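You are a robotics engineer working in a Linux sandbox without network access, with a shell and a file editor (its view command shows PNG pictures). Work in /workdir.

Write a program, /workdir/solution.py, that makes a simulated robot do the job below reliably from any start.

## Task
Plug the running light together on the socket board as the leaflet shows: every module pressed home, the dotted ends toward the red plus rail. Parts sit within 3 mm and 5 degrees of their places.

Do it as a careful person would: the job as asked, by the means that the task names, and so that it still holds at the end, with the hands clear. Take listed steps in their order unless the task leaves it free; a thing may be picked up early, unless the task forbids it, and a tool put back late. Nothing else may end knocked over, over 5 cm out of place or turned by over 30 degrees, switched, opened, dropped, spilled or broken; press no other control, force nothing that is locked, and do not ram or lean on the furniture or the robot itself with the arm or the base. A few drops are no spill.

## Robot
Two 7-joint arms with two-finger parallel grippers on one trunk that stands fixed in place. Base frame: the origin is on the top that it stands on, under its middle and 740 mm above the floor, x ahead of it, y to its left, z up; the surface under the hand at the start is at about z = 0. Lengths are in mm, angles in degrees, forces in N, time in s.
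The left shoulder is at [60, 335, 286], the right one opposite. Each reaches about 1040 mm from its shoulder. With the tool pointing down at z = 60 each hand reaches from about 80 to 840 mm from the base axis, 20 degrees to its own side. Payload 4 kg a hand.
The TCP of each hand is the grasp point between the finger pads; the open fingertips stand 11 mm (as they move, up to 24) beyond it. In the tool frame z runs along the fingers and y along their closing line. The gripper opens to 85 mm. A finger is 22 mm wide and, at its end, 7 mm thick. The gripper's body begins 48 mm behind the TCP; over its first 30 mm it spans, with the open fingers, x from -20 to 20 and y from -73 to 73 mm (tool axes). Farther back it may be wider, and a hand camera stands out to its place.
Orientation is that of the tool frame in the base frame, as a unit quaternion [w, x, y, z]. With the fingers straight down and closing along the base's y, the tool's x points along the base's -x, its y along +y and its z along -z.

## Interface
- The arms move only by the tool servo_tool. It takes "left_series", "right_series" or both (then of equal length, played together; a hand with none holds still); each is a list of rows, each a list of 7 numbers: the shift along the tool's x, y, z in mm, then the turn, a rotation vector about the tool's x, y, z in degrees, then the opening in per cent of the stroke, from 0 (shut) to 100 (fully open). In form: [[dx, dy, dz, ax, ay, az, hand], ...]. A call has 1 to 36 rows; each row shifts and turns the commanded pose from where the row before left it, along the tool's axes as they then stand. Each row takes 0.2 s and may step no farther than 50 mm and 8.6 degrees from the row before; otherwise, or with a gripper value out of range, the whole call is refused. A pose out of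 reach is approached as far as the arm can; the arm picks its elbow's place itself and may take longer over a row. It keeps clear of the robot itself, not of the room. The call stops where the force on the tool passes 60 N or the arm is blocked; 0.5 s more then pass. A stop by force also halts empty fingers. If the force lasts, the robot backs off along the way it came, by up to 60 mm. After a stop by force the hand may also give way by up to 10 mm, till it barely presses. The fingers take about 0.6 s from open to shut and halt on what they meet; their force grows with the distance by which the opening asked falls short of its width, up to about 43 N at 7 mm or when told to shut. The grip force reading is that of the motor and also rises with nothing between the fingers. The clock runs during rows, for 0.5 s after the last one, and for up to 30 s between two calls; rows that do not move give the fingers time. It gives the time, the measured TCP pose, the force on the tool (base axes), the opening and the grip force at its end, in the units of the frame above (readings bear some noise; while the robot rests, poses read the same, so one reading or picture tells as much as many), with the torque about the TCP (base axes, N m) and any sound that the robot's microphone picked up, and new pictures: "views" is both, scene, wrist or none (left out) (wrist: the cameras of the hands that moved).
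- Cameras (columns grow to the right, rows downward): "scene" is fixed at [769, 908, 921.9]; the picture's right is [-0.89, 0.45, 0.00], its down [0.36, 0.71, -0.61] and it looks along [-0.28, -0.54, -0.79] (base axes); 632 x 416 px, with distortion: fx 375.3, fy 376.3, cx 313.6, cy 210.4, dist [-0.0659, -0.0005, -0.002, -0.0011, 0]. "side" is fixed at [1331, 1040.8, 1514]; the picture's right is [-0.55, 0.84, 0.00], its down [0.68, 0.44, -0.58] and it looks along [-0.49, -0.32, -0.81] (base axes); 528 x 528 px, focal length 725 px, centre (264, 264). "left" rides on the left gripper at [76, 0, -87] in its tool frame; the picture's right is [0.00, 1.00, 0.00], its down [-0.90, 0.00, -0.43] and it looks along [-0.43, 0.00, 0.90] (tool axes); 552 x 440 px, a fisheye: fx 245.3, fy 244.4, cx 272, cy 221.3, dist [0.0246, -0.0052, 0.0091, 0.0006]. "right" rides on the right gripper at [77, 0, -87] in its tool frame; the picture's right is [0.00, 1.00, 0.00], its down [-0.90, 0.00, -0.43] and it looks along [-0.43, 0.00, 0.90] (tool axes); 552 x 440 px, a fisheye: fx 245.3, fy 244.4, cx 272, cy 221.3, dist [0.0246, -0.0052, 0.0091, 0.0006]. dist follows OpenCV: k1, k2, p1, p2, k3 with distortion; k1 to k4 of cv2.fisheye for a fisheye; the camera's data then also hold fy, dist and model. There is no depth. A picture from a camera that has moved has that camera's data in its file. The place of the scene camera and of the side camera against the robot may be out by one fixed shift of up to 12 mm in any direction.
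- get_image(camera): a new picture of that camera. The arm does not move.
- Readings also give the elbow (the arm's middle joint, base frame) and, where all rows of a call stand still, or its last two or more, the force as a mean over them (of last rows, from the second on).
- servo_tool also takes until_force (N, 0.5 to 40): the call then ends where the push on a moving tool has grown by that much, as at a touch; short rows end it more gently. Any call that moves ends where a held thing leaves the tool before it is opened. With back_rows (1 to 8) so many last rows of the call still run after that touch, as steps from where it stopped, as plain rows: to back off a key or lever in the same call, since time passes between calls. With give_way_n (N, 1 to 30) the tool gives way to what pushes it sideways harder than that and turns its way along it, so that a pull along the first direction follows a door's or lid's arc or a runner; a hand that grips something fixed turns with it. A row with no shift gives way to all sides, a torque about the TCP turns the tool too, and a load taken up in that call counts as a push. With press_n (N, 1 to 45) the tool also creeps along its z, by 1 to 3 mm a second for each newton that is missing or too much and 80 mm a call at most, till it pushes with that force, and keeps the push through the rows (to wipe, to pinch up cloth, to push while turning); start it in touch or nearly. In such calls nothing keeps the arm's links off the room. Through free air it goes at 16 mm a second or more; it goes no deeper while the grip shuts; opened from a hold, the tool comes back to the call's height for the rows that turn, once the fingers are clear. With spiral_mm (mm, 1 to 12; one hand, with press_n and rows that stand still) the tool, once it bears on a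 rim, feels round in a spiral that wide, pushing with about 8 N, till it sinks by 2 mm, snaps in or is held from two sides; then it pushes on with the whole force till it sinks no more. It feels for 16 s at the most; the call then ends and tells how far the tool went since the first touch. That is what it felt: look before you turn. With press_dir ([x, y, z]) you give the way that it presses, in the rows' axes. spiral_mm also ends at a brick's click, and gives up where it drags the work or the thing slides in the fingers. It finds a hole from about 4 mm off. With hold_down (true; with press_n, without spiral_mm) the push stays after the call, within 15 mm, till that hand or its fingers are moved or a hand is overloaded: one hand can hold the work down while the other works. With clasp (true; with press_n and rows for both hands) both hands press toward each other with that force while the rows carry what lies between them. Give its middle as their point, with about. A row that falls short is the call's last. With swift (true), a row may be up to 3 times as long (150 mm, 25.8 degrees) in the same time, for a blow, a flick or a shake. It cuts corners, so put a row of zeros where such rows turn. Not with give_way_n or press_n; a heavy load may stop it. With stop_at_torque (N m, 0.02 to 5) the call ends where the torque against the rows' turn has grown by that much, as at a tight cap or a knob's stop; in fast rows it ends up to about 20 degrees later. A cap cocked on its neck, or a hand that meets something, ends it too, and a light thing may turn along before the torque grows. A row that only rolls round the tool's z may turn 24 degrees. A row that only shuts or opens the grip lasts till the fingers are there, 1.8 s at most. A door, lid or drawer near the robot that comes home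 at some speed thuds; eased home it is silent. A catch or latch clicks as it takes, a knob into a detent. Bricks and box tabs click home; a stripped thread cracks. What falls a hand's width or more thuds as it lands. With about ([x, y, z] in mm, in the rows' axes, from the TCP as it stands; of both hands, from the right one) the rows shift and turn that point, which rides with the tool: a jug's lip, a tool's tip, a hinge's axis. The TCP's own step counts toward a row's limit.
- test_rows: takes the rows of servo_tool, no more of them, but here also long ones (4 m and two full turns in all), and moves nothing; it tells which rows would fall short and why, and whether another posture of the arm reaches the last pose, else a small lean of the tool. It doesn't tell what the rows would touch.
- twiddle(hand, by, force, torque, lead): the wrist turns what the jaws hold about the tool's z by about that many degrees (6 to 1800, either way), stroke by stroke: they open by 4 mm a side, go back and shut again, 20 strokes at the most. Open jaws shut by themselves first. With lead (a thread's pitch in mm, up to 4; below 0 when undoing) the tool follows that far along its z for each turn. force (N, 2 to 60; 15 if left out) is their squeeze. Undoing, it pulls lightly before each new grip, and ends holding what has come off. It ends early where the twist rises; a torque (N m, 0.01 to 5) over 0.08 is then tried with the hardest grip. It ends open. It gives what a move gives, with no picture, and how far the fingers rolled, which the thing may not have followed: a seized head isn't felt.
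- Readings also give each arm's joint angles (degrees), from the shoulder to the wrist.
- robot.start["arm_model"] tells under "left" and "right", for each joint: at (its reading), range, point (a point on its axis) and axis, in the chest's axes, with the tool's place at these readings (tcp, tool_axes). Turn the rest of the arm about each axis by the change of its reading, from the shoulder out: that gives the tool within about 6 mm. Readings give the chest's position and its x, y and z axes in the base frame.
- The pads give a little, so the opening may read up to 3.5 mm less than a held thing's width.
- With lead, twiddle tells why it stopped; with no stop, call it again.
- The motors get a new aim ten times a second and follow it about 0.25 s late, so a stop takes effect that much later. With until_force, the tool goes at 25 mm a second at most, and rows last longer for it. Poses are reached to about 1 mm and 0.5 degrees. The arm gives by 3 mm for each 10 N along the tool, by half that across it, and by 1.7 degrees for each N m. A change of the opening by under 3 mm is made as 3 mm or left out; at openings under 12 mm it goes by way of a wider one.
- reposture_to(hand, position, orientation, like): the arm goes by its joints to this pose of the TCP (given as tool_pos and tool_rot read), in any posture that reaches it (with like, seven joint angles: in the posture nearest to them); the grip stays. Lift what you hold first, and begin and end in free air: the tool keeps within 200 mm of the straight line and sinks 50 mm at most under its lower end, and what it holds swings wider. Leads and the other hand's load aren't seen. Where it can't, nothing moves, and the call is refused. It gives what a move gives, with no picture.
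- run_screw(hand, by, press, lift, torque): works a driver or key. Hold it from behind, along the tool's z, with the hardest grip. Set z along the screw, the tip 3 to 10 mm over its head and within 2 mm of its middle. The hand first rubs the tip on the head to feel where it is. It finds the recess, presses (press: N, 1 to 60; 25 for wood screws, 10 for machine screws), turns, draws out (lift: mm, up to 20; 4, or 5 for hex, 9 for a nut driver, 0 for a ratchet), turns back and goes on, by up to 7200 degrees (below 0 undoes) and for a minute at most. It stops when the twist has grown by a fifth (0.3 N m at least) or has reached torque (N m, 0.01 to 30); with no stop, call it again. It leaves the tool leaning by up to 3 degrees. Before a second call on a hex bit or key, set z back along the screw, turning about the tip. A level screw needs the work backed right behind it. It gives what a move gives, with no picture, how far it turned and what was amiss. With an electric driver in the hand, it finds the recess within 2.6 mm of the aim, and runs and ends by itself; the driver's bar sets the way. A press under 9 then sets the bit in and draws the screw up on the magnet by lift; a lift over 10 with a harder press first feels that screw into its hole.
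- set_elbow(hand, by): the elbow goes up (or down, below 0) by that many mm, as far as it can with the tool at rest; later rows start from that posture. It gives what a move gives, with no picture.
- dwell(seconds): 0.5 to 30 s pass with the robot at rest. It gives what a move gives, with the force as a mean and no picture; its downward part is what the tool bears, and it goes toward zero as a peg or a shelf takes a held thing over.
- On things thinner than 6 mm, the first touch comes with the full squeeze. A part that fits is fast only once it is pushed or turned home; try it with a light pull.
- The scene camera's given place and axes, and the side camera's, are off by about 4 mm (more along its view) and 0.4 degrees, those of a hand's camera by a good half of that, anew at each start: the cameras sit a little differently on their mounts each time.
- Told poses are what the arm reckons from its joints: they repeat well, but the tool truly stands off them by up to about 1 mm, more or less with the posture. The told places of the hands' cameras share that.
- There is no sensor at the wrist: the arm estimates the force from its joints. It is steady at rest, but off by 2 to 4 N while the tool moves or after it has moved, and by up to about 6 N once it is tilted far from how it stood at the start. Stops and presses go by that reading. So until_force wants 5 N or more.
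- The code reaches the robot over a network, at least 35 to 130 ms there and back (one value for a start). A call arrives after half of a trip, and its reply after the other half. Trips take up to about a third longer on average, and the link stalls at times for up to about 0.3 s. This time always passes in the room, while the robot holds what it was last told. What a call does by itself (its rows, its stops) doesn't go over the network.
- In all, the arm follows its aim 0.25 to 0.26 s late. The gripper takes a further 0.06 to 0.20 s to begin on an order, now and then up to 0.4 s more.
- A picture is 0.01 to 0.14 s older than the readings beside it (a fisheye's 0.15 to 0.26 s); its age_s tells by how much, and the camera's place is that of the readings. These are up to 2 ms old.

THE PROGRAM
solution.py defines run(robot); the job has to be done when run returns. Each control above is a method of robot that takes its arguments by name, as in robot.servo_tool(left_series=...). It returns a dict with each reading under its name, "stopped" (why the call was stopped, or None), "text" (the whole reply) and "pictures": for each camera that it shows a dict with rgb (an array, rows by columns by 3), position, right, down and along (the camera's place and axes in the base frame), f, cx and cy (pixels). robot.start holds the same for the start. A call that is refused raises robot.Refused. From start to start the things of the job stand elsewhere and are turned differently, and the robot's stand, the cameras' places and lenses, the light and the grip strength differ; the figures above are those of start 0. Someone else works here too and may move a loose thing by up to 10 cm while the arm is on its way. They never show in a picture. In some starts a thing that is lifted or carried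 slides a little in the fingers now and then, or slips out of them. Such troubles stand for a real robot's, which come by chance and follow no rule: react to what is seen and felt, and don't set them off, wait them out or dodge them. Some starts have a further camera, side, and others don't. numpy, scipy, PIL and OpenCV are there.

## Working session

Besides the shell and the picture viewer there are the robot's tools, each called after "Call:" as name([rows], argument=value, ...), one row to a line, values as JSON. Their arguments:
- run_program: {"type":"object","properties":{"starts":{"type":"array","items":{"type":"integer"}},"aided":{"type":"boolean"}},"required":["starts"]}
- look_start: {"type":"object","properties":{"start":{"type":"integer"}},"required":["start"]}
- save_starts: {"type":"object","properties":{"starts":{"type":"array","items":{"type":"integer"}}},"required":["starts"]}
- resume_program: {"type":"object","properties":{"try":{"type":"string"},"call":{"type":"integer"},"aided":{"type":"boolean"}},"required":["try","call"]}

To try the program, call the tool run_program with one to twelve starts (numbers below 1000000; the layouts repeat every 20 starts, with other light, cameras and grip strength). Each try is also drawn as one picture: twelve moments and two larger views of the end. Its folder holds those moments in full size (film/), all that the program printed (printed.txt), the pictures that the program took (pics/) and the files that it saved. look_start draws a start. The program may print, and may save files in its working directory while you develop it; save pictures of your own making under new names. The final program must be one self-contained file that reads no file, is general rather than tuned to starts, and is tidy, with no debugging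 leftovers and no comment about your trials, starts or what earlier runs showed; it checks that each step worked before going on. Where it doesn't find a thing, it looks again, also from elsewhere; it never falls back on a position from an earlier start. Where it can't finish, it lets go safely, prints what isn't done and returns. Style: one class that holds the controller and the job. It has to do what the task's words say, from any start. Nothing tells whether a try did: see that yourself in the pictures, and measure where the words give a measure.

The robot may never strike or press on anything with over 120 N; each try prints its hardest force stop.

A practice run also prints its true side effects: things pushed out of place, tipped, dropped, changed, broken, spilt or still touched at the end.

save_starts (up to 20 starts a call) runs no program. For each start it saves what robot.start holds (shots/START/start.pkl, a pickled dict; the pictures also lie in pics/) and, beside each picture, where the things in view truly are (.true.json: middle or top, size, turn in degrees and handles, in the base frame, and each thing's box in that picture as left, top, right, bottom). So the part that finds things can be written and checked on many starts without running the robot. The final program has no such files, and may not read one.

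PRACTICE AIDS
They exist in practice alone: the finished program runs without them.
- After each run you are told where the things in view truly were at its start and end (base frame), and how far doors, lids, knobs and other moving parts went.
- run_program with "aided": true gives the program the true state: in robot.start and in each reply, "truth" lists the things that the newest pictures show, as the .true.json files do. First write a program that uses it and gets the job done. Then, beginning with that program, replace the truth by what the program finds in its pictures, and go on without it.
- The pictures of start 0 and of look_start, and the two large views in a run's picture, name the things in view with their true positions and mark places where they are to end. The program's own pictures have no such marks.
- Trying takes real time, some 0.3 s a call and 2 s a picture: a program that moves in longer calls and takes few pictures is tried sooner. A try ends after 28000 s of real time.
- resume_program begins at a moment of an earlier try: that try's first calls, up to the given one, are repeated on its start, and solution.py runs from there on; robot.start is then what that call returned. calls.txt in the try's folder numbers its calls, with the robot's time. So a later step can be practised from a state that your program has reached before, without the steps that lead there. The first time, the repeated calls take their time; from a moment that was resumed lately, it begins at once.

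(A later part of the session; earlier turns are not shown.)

```bash
cd /workdir/dev; cat > brief.sh <<'E'
# brief.sh RUN : recovery story
grep -hE "INJECTED|TROUBLE|stray|plan (stand_up|take_aside|plug None|make_room)|CRASH|Error|cpu|unwind" /workdir/runs/$1/notes.txt | grep -v "TROUBLE injected" | sed -e 's/array(//g; s/np.float64(\([0-9]*\)[0-9.e-]*)/\1/g; s/\([0-9][0-9]\)\.[0-9]*/\1/g; s/,//g; s/[()]//g; s/  */ /g; s/ resistor//; s/ lamp//' | cut -c1-${2:-120}
E
cat > stats.py <<'E'
import sys,re,glob,numpy as np
np.set_printoptions(suppress=True,precision=2,linewidth=200)
R={}
for f in sum([glob.glob(f'/workdir/runs/{a}/notes.txt') for a in sys.argv[1:]],[]):
    for l in open(f):
        w=l.split()
        if len(w)>2 and w[2] in('home','sighted','held','aim','entered','pressed','grip','stood'):
            nums=[float(x) for x in re.findall(r'-?\d+\.\d*(?:e-?\d+)?',' '.join(w[3:]))]
            R.setdefault(w[2],[]).append((nums,f.split('/')[-2][4:]+' '+l.strip()))
for k,v in R.items():
    n=min(len(x[0]) for x in v); a=np.array([x[0][:n] for x in v])
    print(k,len(a)); 
    for q in (0,5,50,95,100): print('   ',q,np.percentile(a,q,axis=0))
for k,col in (('home',4),('sighted',4),('held',7),('held',6)):
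    for x in sorted(R[k],key=lambda x:x[0][col])[:3]: print(x[1][:150])
print('no snap',[x[1] for x in R['pressed'] if 'snap' not in x[1]][:5])
E
python3 stats.py '010_*'
```

```text
sighted 46
    0 [-0.71 -1.76 -0.75  0.58  0.9 ]
    5 [-0.52 -0.66 -0.33  0.6   0.92]
    50 [-0.04  0.06  0.81  0.69  0.96]
    95 [0.43 0.81 1.73 0.74 0.98]
    100 [1.07 0.99 1.9  0.74 0.98]
grip 57
    0 [18.9 -2.2 -2.5 -1.4]
    5 [18.9  -1.6  -2.04 -0.4 ]
    50 [19.2 -0.6  0.2  0.8]
    95 [35.2   0.56  2.06  2.02]
    100 [55.1  2.5  3.1  2.6]
held 95
    0 [-1.21 -1.96 -2.58 -4.51 -2.42 -0.15  0.47  0.81  0.  ]
    5 [-0.69 -0.91 -1.51 -1.09 -0.34 -0.1   0.51  0.83  0.  ]
    50 [-0.02  0.01 -0.13  0.    0.    0.02  0.62  0.96  0.  ]
    95 [0.68 0.92 0.71 1.1  0.38 0.14 0.7  0.98 0.06]
    100 [1.95 1.77 1.61 2.37 1.48 0.19 0.75 0.99 0.22]
aim 44
    0 [-0.89 -0.66 19.84]
    5 [-0.67 -0.57 20.09]
    50 [-0.08 -0.08 21.06]
    95 [ 0.41  0.77 21.75]
    100 [ 0.59  1.18 22.14]
entered 44
    0 [-1.57 -2.61  6.74 -4.9  -3.   -0.3 ]
    5 [-0.7  -0.91  8.55 -4.14 -2.06  2.9 ]
    50 [-0.04  0.08  9.54 -1.55  0.1   5.35]
    95 [ 0.6   0.97 13.43  0.26  2.59 10.86]
    100 [ 0.78  2.24 13.95  2.    3.6  11.4 ]
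pressed 38
    0 [-0.89 -2.34 -3.22]
    5 [-0.73 -1.32 -2.45]
    50 [-0.07  0.17 -0.67]
    95 [0.64 1.39 0.28]
    100 [0.75 1.5  3.29]
home 37
    0 [-0.53 -1.32 -0.95  0.37  0.86  0.19]
    5 [-0.42 -0.71 -0.91  0.43  0.91  0.19]
    50 [-0.1   0.15 -0.22  0.53  0.95  0.89]
    95 [0.49 0.82 1.92 0.65 0.97 0.97]
    100 [0.68 0.85 3.25 0.71 0.97 0.97]
stood 8
    0 [-1.21 -1.03  0.6 ]
    5 [-0.99 -0.77  1.48]
    50 [-0.21  0.01  4.71]
    95 [0.09 0.28 6.32]
    100 [0.15 0.29 6.67]
start0 225 v24 home orange resistor [ 0.38  0.24 -0.17] 0.69 0.86 0.86
start3 248 v29 home orange resistor [ 0.04  0.05 -0.37] 0.71 0.89 0.89
start3 1008 v100 home yellow lamp [-0.4   0.23  0.1 ] 0.64 0.91 0.56
start3 993 v99 sighted yellow lamp [-0.49  0.44  0.98] 0.69 0.90
start0 783 v76 sighted red lamp [-0.47 -0.1   0.96] 0.71 0.91
start3 1020 v101 sighted red lamp [-0.24  0.4   0.8 ] 0.70 0.92
start3 234 v27 held [-0.97  0.99  1.05] [-0.59 -0.05  0.03] 0.75 0.81 -0.00
start3 239 v28 held [ 0.33  0.6  -0.21] [-0.05 -0.    0.03] 0.67 0.82 -0.00
start3 739 v77 held [ 0.87 -0.45  0.13] [0.18 0.   0.13] 0.62 0.82 0.05
start3 1354 v135 held [-0.21 -0.05 -0.27] [-0.02 -0.63 -0.01] 0.47 0.97 0.01
start0 1539 v156 held [ 0.27 -0.22 -0.38] [0.02 0.04 0.02] 0.47 0.97 -0.00
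start0 1530 v155 held [-0.58  0.01 -0.27] [-0.01 -0.4  -0.01] 0.48 0.97 -0.00
no snap ['start0 1762 v177 pressed [ 0.75 -2.34  3.29] True None']
```

```bash
cd /workdir/src; wc -l *.py; cat build.sh; cat vision.py
```

```text
    63 footer.py
    63 footer_drops.py
   706 job.py
  1311 lib.py
   605 vision.py
  2748 total
# usage: build.sh [drop rate]
cd /workdir/src; (cat vision.py job.py footer.py; echo; echo "DROP_RATE = ${1:-0}") > ../solution.py; cat vision.py job.py > lib.py; python3 -c "
import lib,time
t=time.time(); print(len(lib.grasps(0.0)),len(lib.grasps(10.0)),time.time()-t)"
"""Plugs the running light together on the socket board, in the leaflet's order.

Lengths are in mm and angles in degrees; poses are 4 x 4 matrices in the base frame.
A module's frame lies in the middle of its top face, z up and y toward its dot.
The board's frame lies in the middle of its top, z up and y toward the plus rail.
"""
import functools
import itertools
from types import SimpleNamespace

import cv2
import numpy as np
from numpy.linalg import inv, norm
from scipy.optimize import least_squares, linear_sum_assignment
from scipy.spatial.transform import Rotation

# ---------------------------------------------------------------- the kit

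BODY = np.array([19.0, 35.0, 30.0])
PIN = 15.0
DOME = 10.0
BOARD = np.array([316.0, 196.0, 25.0])
TABLE = -BOARD[2]
RACK_TOP = TABLE + 20.0
PLACES = np.array([[45.0 * i, 54.0 * j, 0.0] for j in (1, 0, -1) for i in range(-3, 4)])
HOLES = np.array([p + [0, y, 0] for p in PLACES for y in (-9.5, 0, 9.5) if y or p[1] < 0])

# The printed symbols, as strokes: (width, points); one of width 0 is filled.
RESISTANCE = [(1.25, [(-3.55, -8.05), (3.55, -8.05), (3.55, 8.05), (-3.55, 8.05), (-3.55, -8.05)])]
SYMBOLS = {
    'resistor': RESISTANCE + [(1.25, [(0, 8.05), (0, 13.8)]), (1.25, [(0, -8.05), (0, -13.8)])],
    'fuse': RESISTANCE + [(1.25, [(0, -13.8), (0, 13.8)])],
    'link': [(2.1, [(0, -12.2), (0, 12.2)])],
    'capacitor': [(7.6, [(0, 11.8), (0, 11.8)]), (1.25, [(0, 5.8), (0, -2.1)]),
                  (1.9, [(-5.4, -2.1), (5.4, -2.1)]), (1.9, [(-5.4, -6.1), (5.4, -6.1)]),
                  (1.25, [(0, -6.1), (0, -14.1)])],
    'lamp': [(6.9, [(0, 12), (0, 12)]), (1.2, [(-4, -12.7), (4, -12.7)]),
             (0, [(-3.9, -6.9), (3.9, -6.9), (0, -12.6)])],
    'transistor': [(7.6, [(0, 11.9), (0, 11.9)]), (1.9, [(-2, 0.9), (-2, -9.2)]),
                   (1.25, [(-6.7, -4.2), (-2, -4.2)]), (1.25, [(-2, -2), (4.1, 1.9), (4.1, 5.8)]),
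                   (1.25, [(-2, -6.4), (4.1, -10.2), (4.1, -14)]), (2.6, [(2, -8.7), (2, -8.7)])],
}
DOTTED = ('capacitor', 'lamp', 'transistor')


def part(name, count, symbol, colour, white_ink):
    return SimpleNamespace(name=name, count=count, symbol=symbol, colour=np.array(colour), ink=1 if white_ink else -1)


# The leaflet's steps in their order; colours are fractions of the board's white.
KINDS = [
    part('orange resistor', 3, 'resistor', (0.94, 0.48, 0.16), False),
    part('brown resistor', 3, 'resistor', (0.48, 0.31, 0.21), True),
    part('capacitor', 3, 'capacitor', (0.26, 0.42, 0.77), True),
    part('green lamp', 1, 'lamp', (0.22, 0.62, 0.30), False),
    part('yellow lamp', 1, 'lamp', (0.89, 0.74, 0.12), False),
    part('red lamp', 1, 'lamp', (0.81, 0.24, 0.23), False),
    part('link', 3, 'link', (0.57, 0.58, 0.62), False),
    part('transistor', 3, 'transistor', (0.19, 0.19, 0.19), True),
    part('fuse', 1, 'fuse', (0.36, 0.24, 0.47), True),
]

# ---------------------------------------------------------------- geometry


def frame(shift=(0, 0, 0), turn=(0, 0, 0)):
    """The pose (or poses) with this shift and this rotation vector."""
    shift, turn = np.broadcast_arrays(np.asarray(shift, float), np.asarray(turn, float))
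    pose = np.zeros(shift.shape[:-1] + (4, 4))
    rotation = Rotation.from_rotvec(np.radians(turn.reshape(-1, 3)))
    pose[..., :3, :3] = rotation.as_matrix().reshape(shift.shape + (3,))
    pose[..., :3, 3] = shift
    pose[..., 3, 3] = 1
    return pose


def turn_of(pose):
    return Rotation.from_matrix(pose[..., :3, :3]).as_rotvec(degrees=True)


def carry(pose, points):
    """Points of a pose's own frame, in the outer frame."""
    return np.asarray(points, float) @ np.swapaxes(pose[..., :3, :3], -1, -2) + pose[..., None, :3, 3]


def raised(pose, height):
    return frame((0, 0, height)) @ pose


def unit(vectors):
    return vectors / (norm(vectors, axis=-1, keepdims=True) + 1e-9)


MIDDLE = frame((0, 0, -BODY[2] / 2))


def middle_of(pose):
    return (pose @ MIDDLE)[..., :3, 3]


def varied(pose, shift=(0, 0, 0), turn=(0, 0, 0)):
    """A module's pose, shifted along its own axes and turned about its body's middle."""
    return pose @ MIDDLE @ frame(shift, turn) @ inv(MIDDLE)


def grid(half_x, half_y, step):
    """Points on the plane z = 0, as rows (y) by columns (x), with one in the very middle."""
    xs, ys = (np.arange(-int(half / step), int(half / step) + 1) * step for half in (half_x, half_y))
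    x, y = np.meshgrid(xs, ys)
    return np.stack([x, y, 0 * x], -1)


# A relief holds the height of all that stands on the table, a cell to the millimetre.
RELIEF_HALF = np.array([520, 420])


def over(relief, points):
    """How far the points stand over the relief."""
    cells = np.clip(np.round(points[..., :2]).astype(int) + RELIEF_HALF, 0, 2 * RELIEF_HALF)
    return points[..., 2] - relief[cells[..., 1], cells[..., 0]]


# ---------------------------------------------------------------- pictures


def make_view(picture):
    """A picture with its lens, its camera's pose and its edges."""
    told = frame(picture['position'])
    axes = np.array([picture['right'], picture['down'], picture['along']], float).T
    told[:3, :3] = Rotation.from_matrix(axes).as_matrix()
    rgb = np.asarray(picture['rgb'], np.float32)
    soft = cv2.GaussianBlur(rgb, (0, 0), 0.6)
    slope = np.dstack([cv2.Sobel(soft, -1, 1, 0), cv2.Sobel(soft, -1, 0, 1)]) / 8
    strongest = cv2.dilate(norm(slope, axis=2), np.ones((5, 5), np.uint8))
    return SimpleNamespace(
        rgb=rgb, tones=np.log(rgb + 15), edges=slope / (cv2.blur(strongest, (3, 3))[..., None] + 4),
        seen=np.ones_like(strongest), told=told, pose=told,
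        focal=np.array([picture['f'], picture.get('fy', picture['f'])]),
        centre=np.array([picture['cx'], picture['cy']]),
        fisheye=picture.get('model') == 'fisheye', dist=list(picture.get('dist', [])) + [0.0] * 5)


def project(view, points):
    q = (points - view.pose[:3, 3]) @ view.pose[:3, :3]
    d = view.dist
    if view.fisheye:
        radius = np.hypot(q[..., :1], q[..., 1:2]) + 1e-9
        angle = np.arctan2(radius, q[..., 2:])
        a2 = angle * angle
        xy = q[..., :2] * (angle * (1 + a2 * (d[0] + a2 * (d[1] + a2 * (d[2] + a2 * d[3])))) / radius)
    else:
        xy = np.clip(q[..., :2] / np.maximum(q[..., 2:], 1.0), -1.5, 1.5)
        r2 = np.sum(xy * xy, -1, keepdims=True)
        xy = xy * (1 + r2 * (d[0] + r2 * (d[1] + r2 * d[4])) + 2 * (xy @ [d[3], d[2]])[..., None]) + r2 * [d[3], d[2]]
    return xy * view.focal + view.centre


def pick_pixels(image, pixels):
    """The image's values at an array (rows by columns by 2) of pixel positions."""
    return cv2.remap(image, pixels.astype(np.float32), None, cv2.INTER_LINEAR)


def rectify(view, plane, half_x, half_y, step):
    """What the view shows of a plane, as if seen square on."""
    return pick_pixels(view.rgb, project(view, carry(plane, grid(half_x, half_y, step))))


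def draw(strokes, half_x, half_y, step):
    """Strokes as an image of the share that is inked, laid out like grid()."""
    rows, columns = grid(half_x, half_y, step).shape[:2]
    fine = int(np.ceil(step / 0.1))
    image = np.zeros((rows * fine, columns * fine), np.uint8)
    for width, points in strokes:
        pixels = np.array(points) * fine / step + (np.array(image.shape[::-1]) - 1) / 2
        outline = [np.round(pixels * 16).astype(np.int32)]
        if width:
            cv2.polylines(image, outline, False, 255, round(width * fine / step) - 1, cv2.LINE_AA, 4)
        else:
            cv2.fillPoly(image, outline, 255, cv2.LINE_AA, 4)
    return cv2.resize(image.astype(np.float32) / 255, (columns, rows), interpolation=cv2.INTER_AREA)


def sweep(image, templates, yaws):
    """Correlates templates of one size with the image, at each pixel and yaw.

    Returns each template's best score at each pixel and the yaw that gave it.
    """
    rows, columns = templates[0].shape
    size = int(np.hypot(rows, columns)) | 1
    image = image - image.mean()
    best = np.full((len(templates),) + image.shape, -1.0, np.float32)
    best_yaw = np.zeros_like(best)
    for yaw in yaws:
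        turn = cv2.getRotationMatrix2D((columns // 2, rows // 2), -float(yaw), 1)
        turn[:, 2] += size // 2 - np.array([columns // 2, rows // 2])
        window = cv2.warpAffine(np.ones_like(templates[0]), turn, (size, size))
        power = cv2.filter2D(image * image, -1, window) - cv2.filter2D(image, -1, window) ** 2 / window.sum()
        strength = np.sqrt(np.maximum(power, 0) + 0.003 * window.sum())
        for k, template in enumerate(templates):
            turned = cv2.warpAffine(template - template.mean(), turn, (size, size))
            score = cv2.filter2D(image, -1, turned / norm(turned)) / strength
            best_yaw[k][score > best[k]] = yaw
            best[k] = np.maximum(best[k], score)
    return best, best_yaw


def peaks(score, least, apart):
    """(row, column) of the score's peaks, the highest first."""
    highest = cv2.dilate(score, np.ones((2 * apart + 1,) * 2, np.uint8))
    return sorted(map(tuple, np.argwhere((score >= highest) & (score > least))), key=lambda at: -score[at])


# ---------------------------------------------------------------- the board in pictures


def board_print(step):
    """The board and its surroundings in light and dark, the same from both ends."""
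    half = BOARD[:2] / 2
    strokes = [(3, [(-135, y), (135, y)]) for y in (-83.5, 83.5)]
    for x, y, _ in PLACES:
        strokes.append((1.6, [(x + a * 10.6, y + b * 18.6) for a, b in ((1, 1), (1, -1), (-1, -1), (-1, 1), (1, 1))]))
        strokes += [(5, [(x, y + d), (x, y + d)]) for d in (-9.5, 9.5)]
    top = np.all(np.abs(grid(*(half + 9), step)[..., :2]) < half, -1)
    return cv2.GaussianBlur(top * (1 - draw(strokes, *(half + 9), step)), (0, 0), 0.7)


def match_board(view, around, half, step, yaws):
    """The likeliest poses of the board in the plane of the pose around, as (score, pose)."""
    def detail(image):
        return image - cv2.GaussianBlur(image, (0, 0), 15 / step)

    image = np.log(rectify(view, around, half, half, step).mean(2) + 60)
    (score,), (yaw,) = sweep(detail(image), [detail(board_print(step))], yaws)
    spots = grid(half, half, step)
    return [(score[at], around @ frame(spots[at], (0, 0, yaw[at]))) for at in peaks(score, 0.2, int(60 / step))[:2]]


def find_holes(view, board, reach):
    """The board's holes that the view shows, and their pixels; board may be off by reach."""
    step = 0.4
    spots = grid(BOARD[0] / 2 + 10, BOARD[1] / 2 + 10, step)
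    image = pick_pixels(view.rgb, project(view, carry(board, spots))).mean(2)
    disc = np.clip((norm(grid(4.2, 4.2, step), axis=-1) - 2.0) / 1.2, 0, 1).astype(np.float32)
    (score,), _ = sweep(image / image.max(), [disc], [0])
    cells = np.round((HOLES - spots[0, 0])[:, 1::-1] / step).astype(int)

    def window(image, cell, radius):
        return image[cell[0] - radius:cell[0] + radius + 1, cell[1] - radius:cell[1] + radius + 1]

    wide, near = int(reach / step), int(3 / step)
    soft = cv2.GaussianBlur(np.maximum(score, 0) ** 3, (0, 0), 1.5 / step)
    together = sum(window(soft, cell, wide) for cell in cells)
    cells += np.array(np.unravel_index(together.argmax(), together.shape)) - wide
    holes, seen_at = [], []
    for hole, cell in zip(HOLES, cells):
        patch = window(score, cell, near)
        at = np.array(np.unravel_index(patch.argmax(), patch.shape))
        if patch.max() > 0.72 and 0 < at.min() and at.max() < 2 * near:
            top = window(patch, at, 1)
            nudge = [(line[0] - line[2]) / (2 * (line[0] - 2 * line[1] + line[2])) for line in (top[1], top[:, 1])]
            holes.append(hole)
            seen_at.append(spots[tuple(cell + at - near)] + np.append(nudge, 0) * step)
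    return np.reshape(holes, (-1, 3)), project(view, carry(board, np.reshape(seen_at, (-1, 3))))


def colour_gap(colour, wanted):
    """How unlike two colours are; mere brightness, which shade and glare change, counts less."""
    gap = colour - wanted
    level = gap.mean(-1, keepdims=True)
    return norm(gap - 0.75 * level, axis=-1)


# ---------------------------------------------------------------- modules in pictures


@functools.lru_cache(None)
def symbol_samples(symbol):
    """Points on a module's top face and how much ink each has."""
    ink = cv2.GaussianBlur(draw(SYMBOLS[symbol], 8, 16, 0.2), (0, 0), 1.8)
    return grid(8, 16, 0.2)[::4, ::4].reshape(-1, 3), ink[::4, ::4].ravel()


def without_shading(points):
    """A basis of the smooth changes of light over these points of a face."""
    x, y = points[:, 0] / 8, points[:, 1] / 16
    return np.linalg.qr(np.stack([x ** i * y ** j for i in range(3) for j in range(5 - i)], 1))[0]


@functools.lru_cache(None)
def body_edges():
    """Points on the body's edges, the edges' directions and the normals of the two faces at each."""
    samples = []
    half, axes = BODY / 2 - 0.3, np.eye(3)
    for along, first, second in ((0, 1, 2), (1, 2, 0), (2, 0, 1)):
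        for a, b in itertools.product((-1, 1), repeat=2):
            for t in np.linspace(2 - half[along], half[along] - 2, 10):
                point = half * (a * axes[first] + b * axes[second]) + t * axes[along] - [0, 0, BODY[2] / 2]
                samples.append([point, axes[along], a * axes[first], b * axes[second]])
    return np.swapaxes(samples, 0, 1)


def outline_fit(views, poses):
    """How well the body's edges at each of the poses lie on edges in the views."""
    points, *directions = body_edges()
    points = carry(poses, points)
    along, first, second = (direction @ poses[:, :3, :3].swapaxes(1, 2) for direction in directions)
    total = weight = 0
    for view in views:
        faces = [np.sum(normal * (view.pose[:3, 3] - points), -1) > 0 for normal in (first, second)]
        shown = (faces[0] ^ faces[1]) + 0.5 * (faces[0] & faces[1])
        pixels = project(view, points)
        tangent = unit(project(view, points + along) - pixels)
        slope = pick_pixels(view.edges, pixels)
        across = norm(slope[..., :3] * tangent[..., 1:] - slope[..., 3:] * tangent[..., :1], axis=-1)
        total += np.sum(shown * across, 1)
        weight += np.sum(shown * (0.3 + 0.7 * pick_pixels(view.seen, pixels)), 1)
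    return total / weight


def shown_top(kind, view, pose):
    """Those samples of a module's symbol that the view shows well, or None."""
    eye = carry(inv(pose), view.pose[None, :3, 3])[0]
    top, ink = symbol_samples(kind.symbol)
    shown = pick_pixels(view.seen, project(view, carry(pose, top[None])))[0] > 0.5
    if kind.symbol == 'lamp':
        for height in (0, 3, 6):
            shown &= norm(np.cross([0, 0, height] - top, unit(eye - top)), axis=1) > 6.5
    if eye[2] < 0.3 * norm(eye) or shown.mean() < 0.3 or ink[shown].std() < 0.15:
        return None
    return top[shown], ink[shown]


def symbol_fit(kind, views, poses):
    """How well the kind's symbol at each of the poses matches those views that show the top."""
    scores = []
    for view in views:
        shown = shown_top(kind, view, poses[0])
        if shown:
            top, ink = shown
            smooth = without_shading(top)
            tones = pick_pixels(view.tones, project(view, carry(poses, top))).swapaxes(1, 2)
            tones = tones - tones @ smooth @ smooth.T
            shared = (tones @ unit(ink - smooth @ (ink @ smooth)))[..., None]
            # Glare can turn the ink from dark to light, so any mix of the colours may show the symbol.
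            mix = np.linalg.solve(tones @ tones.swapaxes(1, 2) + 0.6 * np.eye(3), shared)
            scores.append(np.sqrt(np.sum(mix * shared, (1, 2))))
    return np.mean(scores, 0) if scores else np.zeros(len(poses))


def climb(rate, guess, spread, rounds, tries, pull=0.002):
    """The best rated module pose near the guess, as (score, pose).

    spread tells how far it may lie off: along and about the module's own axes.
    """
    random = np.random.default_rng(0)
    mean, cover, best = np.zeros(6), np.eye(6), np.zeros(6)
    for _ in range(rounds):
        steps = np.vstack([best, mean, random.multivariate_normal(mean, cover, tries)])
        poses = varied(guess, *np.hsplit(steps * spread, 2))
        scores = rate(poses)
        order = np.argsort(pull * np.sum(steps ** 2, 1) - scores)
        elite = steps[order[:tries // 8]]
        cover = 0.2 * cover + 0.8 * (elite - mean).T @ (elite - mean) / len(elite)
        mean, best = elite.mean(0), elite[0]
    return scores[order[0]], poses[order[0]]


def fit_module(kind, views, guess, spread, rounds=12, tries=160):
    """The pose near the guess that explains the views best, and how well its edges and its symbol fit."""
    score, pose = climb(lambda poses: outline_fit(views, poses) + symbol_fit(kind, views, poses),
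                        guess, spread, rounds, tries, pull=0.008)
    edges = outline_fit(views, pose[None])[0]
    return SimpleNamespace(pose=pose, score=score, edges=edges, symbol=score - edges)


def body_colour(kind, view, pose):
    top, ink = symbol_samples(kind.symbol)
    return np.median(pick_pixels(view.rgb, project(view, carry(pose, top[None, ink < 0.02])))[0], 0)


def find_upright(views, plane, half, white):
    """The modules whose tops the first view shows in this plane and all views bear out, as (kind, pose)."""
    step = 0.8
    spots = grid(half, half, step)
    image = np.log(pick_pixels(views[0].rgb, project(views[0], carry(plane, spots))).mean(2) + 12)
    prints = sorted({(kind.symbol, kind.ink) for kind in KINDS})
    templates = [ink * cv2.GaussianBlur(draw(SYMBOLS[symbol], 8, 16, step), (0, 0), 0.7) for symbol, ink in prints]
    score, yaw = sweep(image, templates, range(0, 360, 9))
    found = []
    for at in peaks(score.max(0), 0.5, int(12 / step)):
        options = []
        for kind in KINDS:
            k = prints.index((kind.symbol, kind.ink))
            pose = plane @ frame(spots[at], (0, 0, yaw[k][at]))
            gap = colour_gap(body_colour(kind, views[0], pose) / white, kind.colour)
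            if gap < 0.25:
                options.append((score[k][at] - 2 * gap, kind, pose))
        if options:
            _, kind, pose = max(options, key=lambda option: option[0])
            fit = fit_module(kind, views, pose, (1, 1, 1, 0, 0, 3), rounds=6, tries=80)
            if fit.symbol > 0.6 and fit.edges > 0.35:
                found.append((kind, fit.pose))
    return found


# ---------------------------------------------------------------- a module that may lie any way


def in_sight(view, points, relief):
    """Which points a view from the open hand shows, behind neither its fingers nor the relief."""
    eye, pixels = view.pose[:3, 3], project(view, points)
    sight = unit(points - eye)
    seen = np.all((pixels > 2) & (pixels < np.array(view.seen.shape[::-1]) - 3), -1) & (sight @ view.pose[:3, 2] > 0.45)
    start, way = carry(inv(view.tool), [eye])[0], sight @ view.tool[:3, :3]
    _, y, z = np.moveaxis(start + way * start[0] / np.maximum(-way[..., :1], 1e-3), -1, 0)
    seen &= (z > 22) | ((np.abs(y) < 35) & (z > -38))
    for distance in range(16, 110, 4):
        seen &= over(relief, points - distance * sight) > 0
    return seen


def ground_colours(views, around, relief):
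    """The colours of the board, the racks and the table near a spot, as far as the views show them."""
    colours = []
    for level in (0, RACK_TOP, TABLE):
        points = grid(200, 150, 5) + [*around[:2], level]
        flat = np.abs(over(relief, points)) < 1
        samples = np.vstack([pick_pixels(view.rgb, project(view, points))[flat & in_sight(view, points, relief)]
                             for view in views])
        if len(samples) > 100:
            colours.append(np.median(samples, 0))
    return colours


def colour_table(colour, white, grounds):
    """For each colour of a pixel: how likely it is this colour in shade or glare (1) or something else (-1)."""
    tones = np.log((np.moveaxis(np.indices((64,) * 3), 0, -1) * 4 + 1.5) / white + 0.12)

    def unlikeness(colour, shade_cost, sheens):
        least = np.inf
        for light, (sheen, cost) in itertools.product(1.2 * 0.88 ** np.arange(10), sheens):
            gap = tones - np.log(((light * colour) ** 2.2 + sheen) ** (1 / 2.2) + 0.12)
            gap -= 0.4 * gap.mean(-1, keepdims=True)
            least = np.minimum(least, np.sum(gap ** 2, -1) + shade_cost * np.log(light) ** 2 + cost)
        return least

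    glares = [(glare, 0.1 * glare) for glare in (0, 0.02, 0.05, 0.1, 0.16, 0.24)]
    mirrored = [(share * (ground / white) ** 2.2, 0.004) for ground in grounds for share in (0.03, 0.07)]
    other = np.min([unlikeness(ground / white, 0.03, glares[:3]) for ground in [white, *grounds]], 0)
    return np.tanh((np.minimum(other, 0.045) - unlikeness(colour, 0.004, glares + mirrored)) / 0.015).astype(np.float32)


def colour_match(view, table, known):
    """The view by that table; where known blocks show, the colour proves nothing."""
    match = table[tuple(np.moveaxis(cv2.GaussianBlur(view.rgb, (0, 0), 0.7).astype(int) // 4, -1, 0))]
    match = cv2.morphologyEx(cv2.morphologyEx(match, cv2.MORPH_OPEN, np.ones((3, 3))), cv2.MORPH_CLOSE, np.ones((5, 5)))
    limit = np.ones_like(match)
    for block in known:
        cv2.fillConvexPoly(limit, cv2.convexHull(np.round(project(view, block)).astype(np.int32)), 0)
    return np.minimum(match, cv2.erode(limit, np.ones((3, 3))))


def likely_spots(views, around, relief):
    """Points just over the relief that show the colour from all sides, the likeliest first."""
    points = grid(240, 240, 5) + np.array([[[[*around[:2], z]]] for z in np.arange(TABLE + 10, 60, 5)])
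    near, far = (over(cv2.dilate(relief, np.ones((size, size))), points) for size in (9, 45))
    free = (near > 6) & (far < 33)
    total = count = 0
    for view in views:
        seen = free.copy()
        seen[free] = in_sight(view, points[free], relief)
        blurred = cv2.GaussianBlur(view.match, (0, 0), 8)
        total += seen * np.array([pick_pixels(blurred, project(view, layer)) for layer in points])
        count += seen
    score = np.where(count > 1, total / (count + 1), -1).astype(np.float32)
    return [points[score.argmax(0)[at]][at] for at in peaks(score.max(0), -0.1, 3)]


def close_up(view, spot, relief):
    """A small view of a spot from the same eye, in which all that is hidden is left blank."""
    eye = view.pose[:3, 3]
    along = unit(spot - eye)
    right = unit(np.cross(view.pose[:3, 1], along))
    down = np.cross(along, right)
    points = spot + grid(48, 48, norm(spot - eye) / view.focal[0]) @ [right, down, along]
    pixels = project(view, points)
    near = make_view(dict(rgb=pick_pixels(view.rgb, pixels), position=eye, right=right, down=down, along=along,
                          f=view.focal[0], cx=len(points) // 2, cy=len(points) // 2))
    near.seen = in_sight(view, points, relief).astype(np.float32)
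    near.edges *= near.seen[..., None]
    near.match = cv2.GaussianBlur(near.seen * pick_pixels(view.match, pixels), (0, 0), 2)
    return near


@functools.lru_cache(None)
def body_faces():
    """Points on the body's faces, and their normals, as long as the area (in 1000 mm2) that each stands for."""
    samples = []
    for axis, side in itertools.product(range(3), (-1, 1)):
        normal = side * np.eye(3)[axis] * BODY.prod() / BODY[axis] / 25000
        for shares in itertools.product(np.linspace(-0.4, 0.4, 5), repeat=2):
            samples.append([np.insert(shares, axis, side / 2) * BODY + MIDDLE[:3, 3], normal])
    return np.swapaxes(samples, 0, 1)


def colour_fit(views, poses):
    """How much of the right colour the body covers in the views at each of the poses."""
    points, normals = body_faces()
    points, normals = carry(poses, points), normals @ poses[:, :3, :3].swapaxes(1, 2)
    total = 0
    for view in views:
        shown = np.maximum(np.sum(normals * unit(view.pose[:3, 3] - points), -1), 0)
        total += np.sum(shown * pick_pixels(view.match, project(view, points)), 1)
    return total / len(views)


def pin_fit(views, pose):
    """How well the views show the two sides of the pins of a module at this pose."""
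    points = np.array([(0, y, -BODY[2] - z) for y in (-9.5, 9.5) for z in range(2, 13)])
    total, weight = 0, 5
    for view in views:
        sight = unit(carry(inv(pose), view.pose[None, :3, 3]) - points)
        passing = points + np.arange(1, 50, 1.5)[:, None, None] * sight
        hidden = np.any(np.all(np.abs(passing - MIDDLE[:3, 3]) < BODY / 2 + 0.5, -1), 0)
        aside = np.cross(sight, [0, 0, 1])
        pixels = project(view, carry(pose, [points + 1.8 * unit(aside), points - 1.8 * unit(aside)]))
        normal, slope = unit(pixels[0] - pixels[1]), pick_pixels(view.edges, pixels)
        shown = ~hidden * pick_pixels(view.seen, pixels).min(0) * norm(aside, axis=1)
        total += shown @ norm(slope[..., :3] * normal[:, :1] + slope[..., 3:] * normal[:, 1:], axis=-1).min(0)
        weight += shown.sum()
    return total / weight


def fit_body(views, spot, relief):
    """The body's pose near a spot, whichever way it lies, as (score, pose)."""
    def sunk(poses):
        return np.maximum(-1 - over(relief, carry(poses, body_faces()[0])).min(1), 0)

    def rough(poses):
        return colour_fit(views, poses) - 0.01 * sunk(poses)

    def fine(poses):
        return 0.5 * colour_fit(views, poses) + outline_fit(views, poses) - 0.02 * sunk(poses)

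    _, pose = climb(rough, frame(spot) @ inv(MIDDLE), (5, 5, 5, 30, 30, 30), 5, 100)
    level = frame(middle_of(pose), [(0, 0, yaw) for yaw in range(0, 180, 10)]) @ inv(MIDDLE)
    groups = [varied(level, turn=turn) for turn in ((0, 0, 0), (90, 0, 0), (0, 90, 0))]
    groups += [varied(pose, turn=Rotation.random(200, seed).as_rotvec(degrees=True)) for seed in range(3)]
    fits = sorted((climb(fine, group[rough(group).argmax()], (2.5, 2.5, 2.5, 6, 6, 6), 6, 64) for group in groups),
                  key=lambda fit: -fit[0])
    starts = [fits[1][1], *varied(fits[0][1], turn=[(0, 0, 0), (90, 0, 0), (0, 90, 0)])]
    return max((climb(fine, start, (1.5, 1.5, 1.5, 4, 4, 4), 9, 80) for start in starts), key=lambda fit: fit[0])


def right_way_round(kind, views, pose):
    """Of the four poses with the same body, the one that the pins, the symbol and a lamp's dome speak for."""
    def evidence(pose):
        symbol = max(climb(functools.partial(symbol_fit, kind, [view]), pose, (0.7, 0.7, 0.7, 1, 1, 1), 3, 32)[0]
                     for view in views)
        dome = np.mean([pick_pixels(view.match, project(view, carry(pose, [[(0, 0, 6)]]))) for view in views])
        return pin_fit(views, pose) + 0.5 * symbol ** 3 + 0.3 * dome * (kind.symbol == 'lamp')

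    return max(varied(pose, turn=[(0, 0, 0), (0, 0, 180), (0, 180, 0), (180, 0, 0)]), key=evidence)


def find_stray(kind, views, around, relief, known, white):
    """The likeliest pose of a module of this kind that isn't among the known blocks, as (score, pose)."""
    table = colour_table(kind.colour, white, ground_colours(views, around, relief))
    for view in views:
        view.match = colour_match(view, table, known)
    best = 0, None
    for spot in likely_spots(views, around, relief)[:4]:
        near = [close_up(view, spot, relief) for view in views]
        near = [view for view in near if view.seen.mean() > 0.15]
        if len(near) > 1:
            score, pose = fit_body(near, spot, relief)
            if score > best[0]:
                best = score, right_way_round(kind, near, pose)
    return best


def find_leaflet(views, relief, white):
    """The line of the leaflet's foot, where white begins behind the board, from x = low to high; or None."""
    points = grid(400, 100, 2) + [0, 200, TABLE]
    paper = shown = 0
    for view in views:
        colours = pick_pixels(view.rgb, project(view, points)) / white
        seen = in_sight(view, points, relief)
        paper += seen * (np.ptp(colours, axis=-1) < 0.2 * colours.mean(-1))
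        shown += seen
    paper, shown = (paper / np.maximum(shown, 1)).astype(np.float32), (shown > 0).astype(np.float32)
    xs, sides = points[0, :, 0], np.array([-10, -6, -2, 2, 6, 10])[:, None]

    def along(line):
        y, slope = line
        cells = (np.dstack(np.broadcast_arrays(xs, y + slope * xs + sides)) - points[0, 0, :2]) / 2
        seen, across = pick_pixels(shown, cells).min(0), pick_pixels(paper, cells)
        return seen * (across[3:].mean(0) - across[:3].mean(0)), seen * (across.max(0) < 0.3)

    y, slope = max(itertools.product(range(104, 250, 2), np.arange(-0.4, 0.4, 0.02)), key=lambda line: along(line)[0].sum())
    foot, bare = (xs[np.convolve(share, np.ones(7) / 7, 'same') > 0.7] for share in along((y, slope)))
    if len(foot) < 25:
        return None
    low, high = bare[bare < foot.min()].max(initial=-400), bare[bare > foot.max()].min(initial=400)
    return SimpleNamespace(y=y - 3, slope=slope, low=low, high=high)
```

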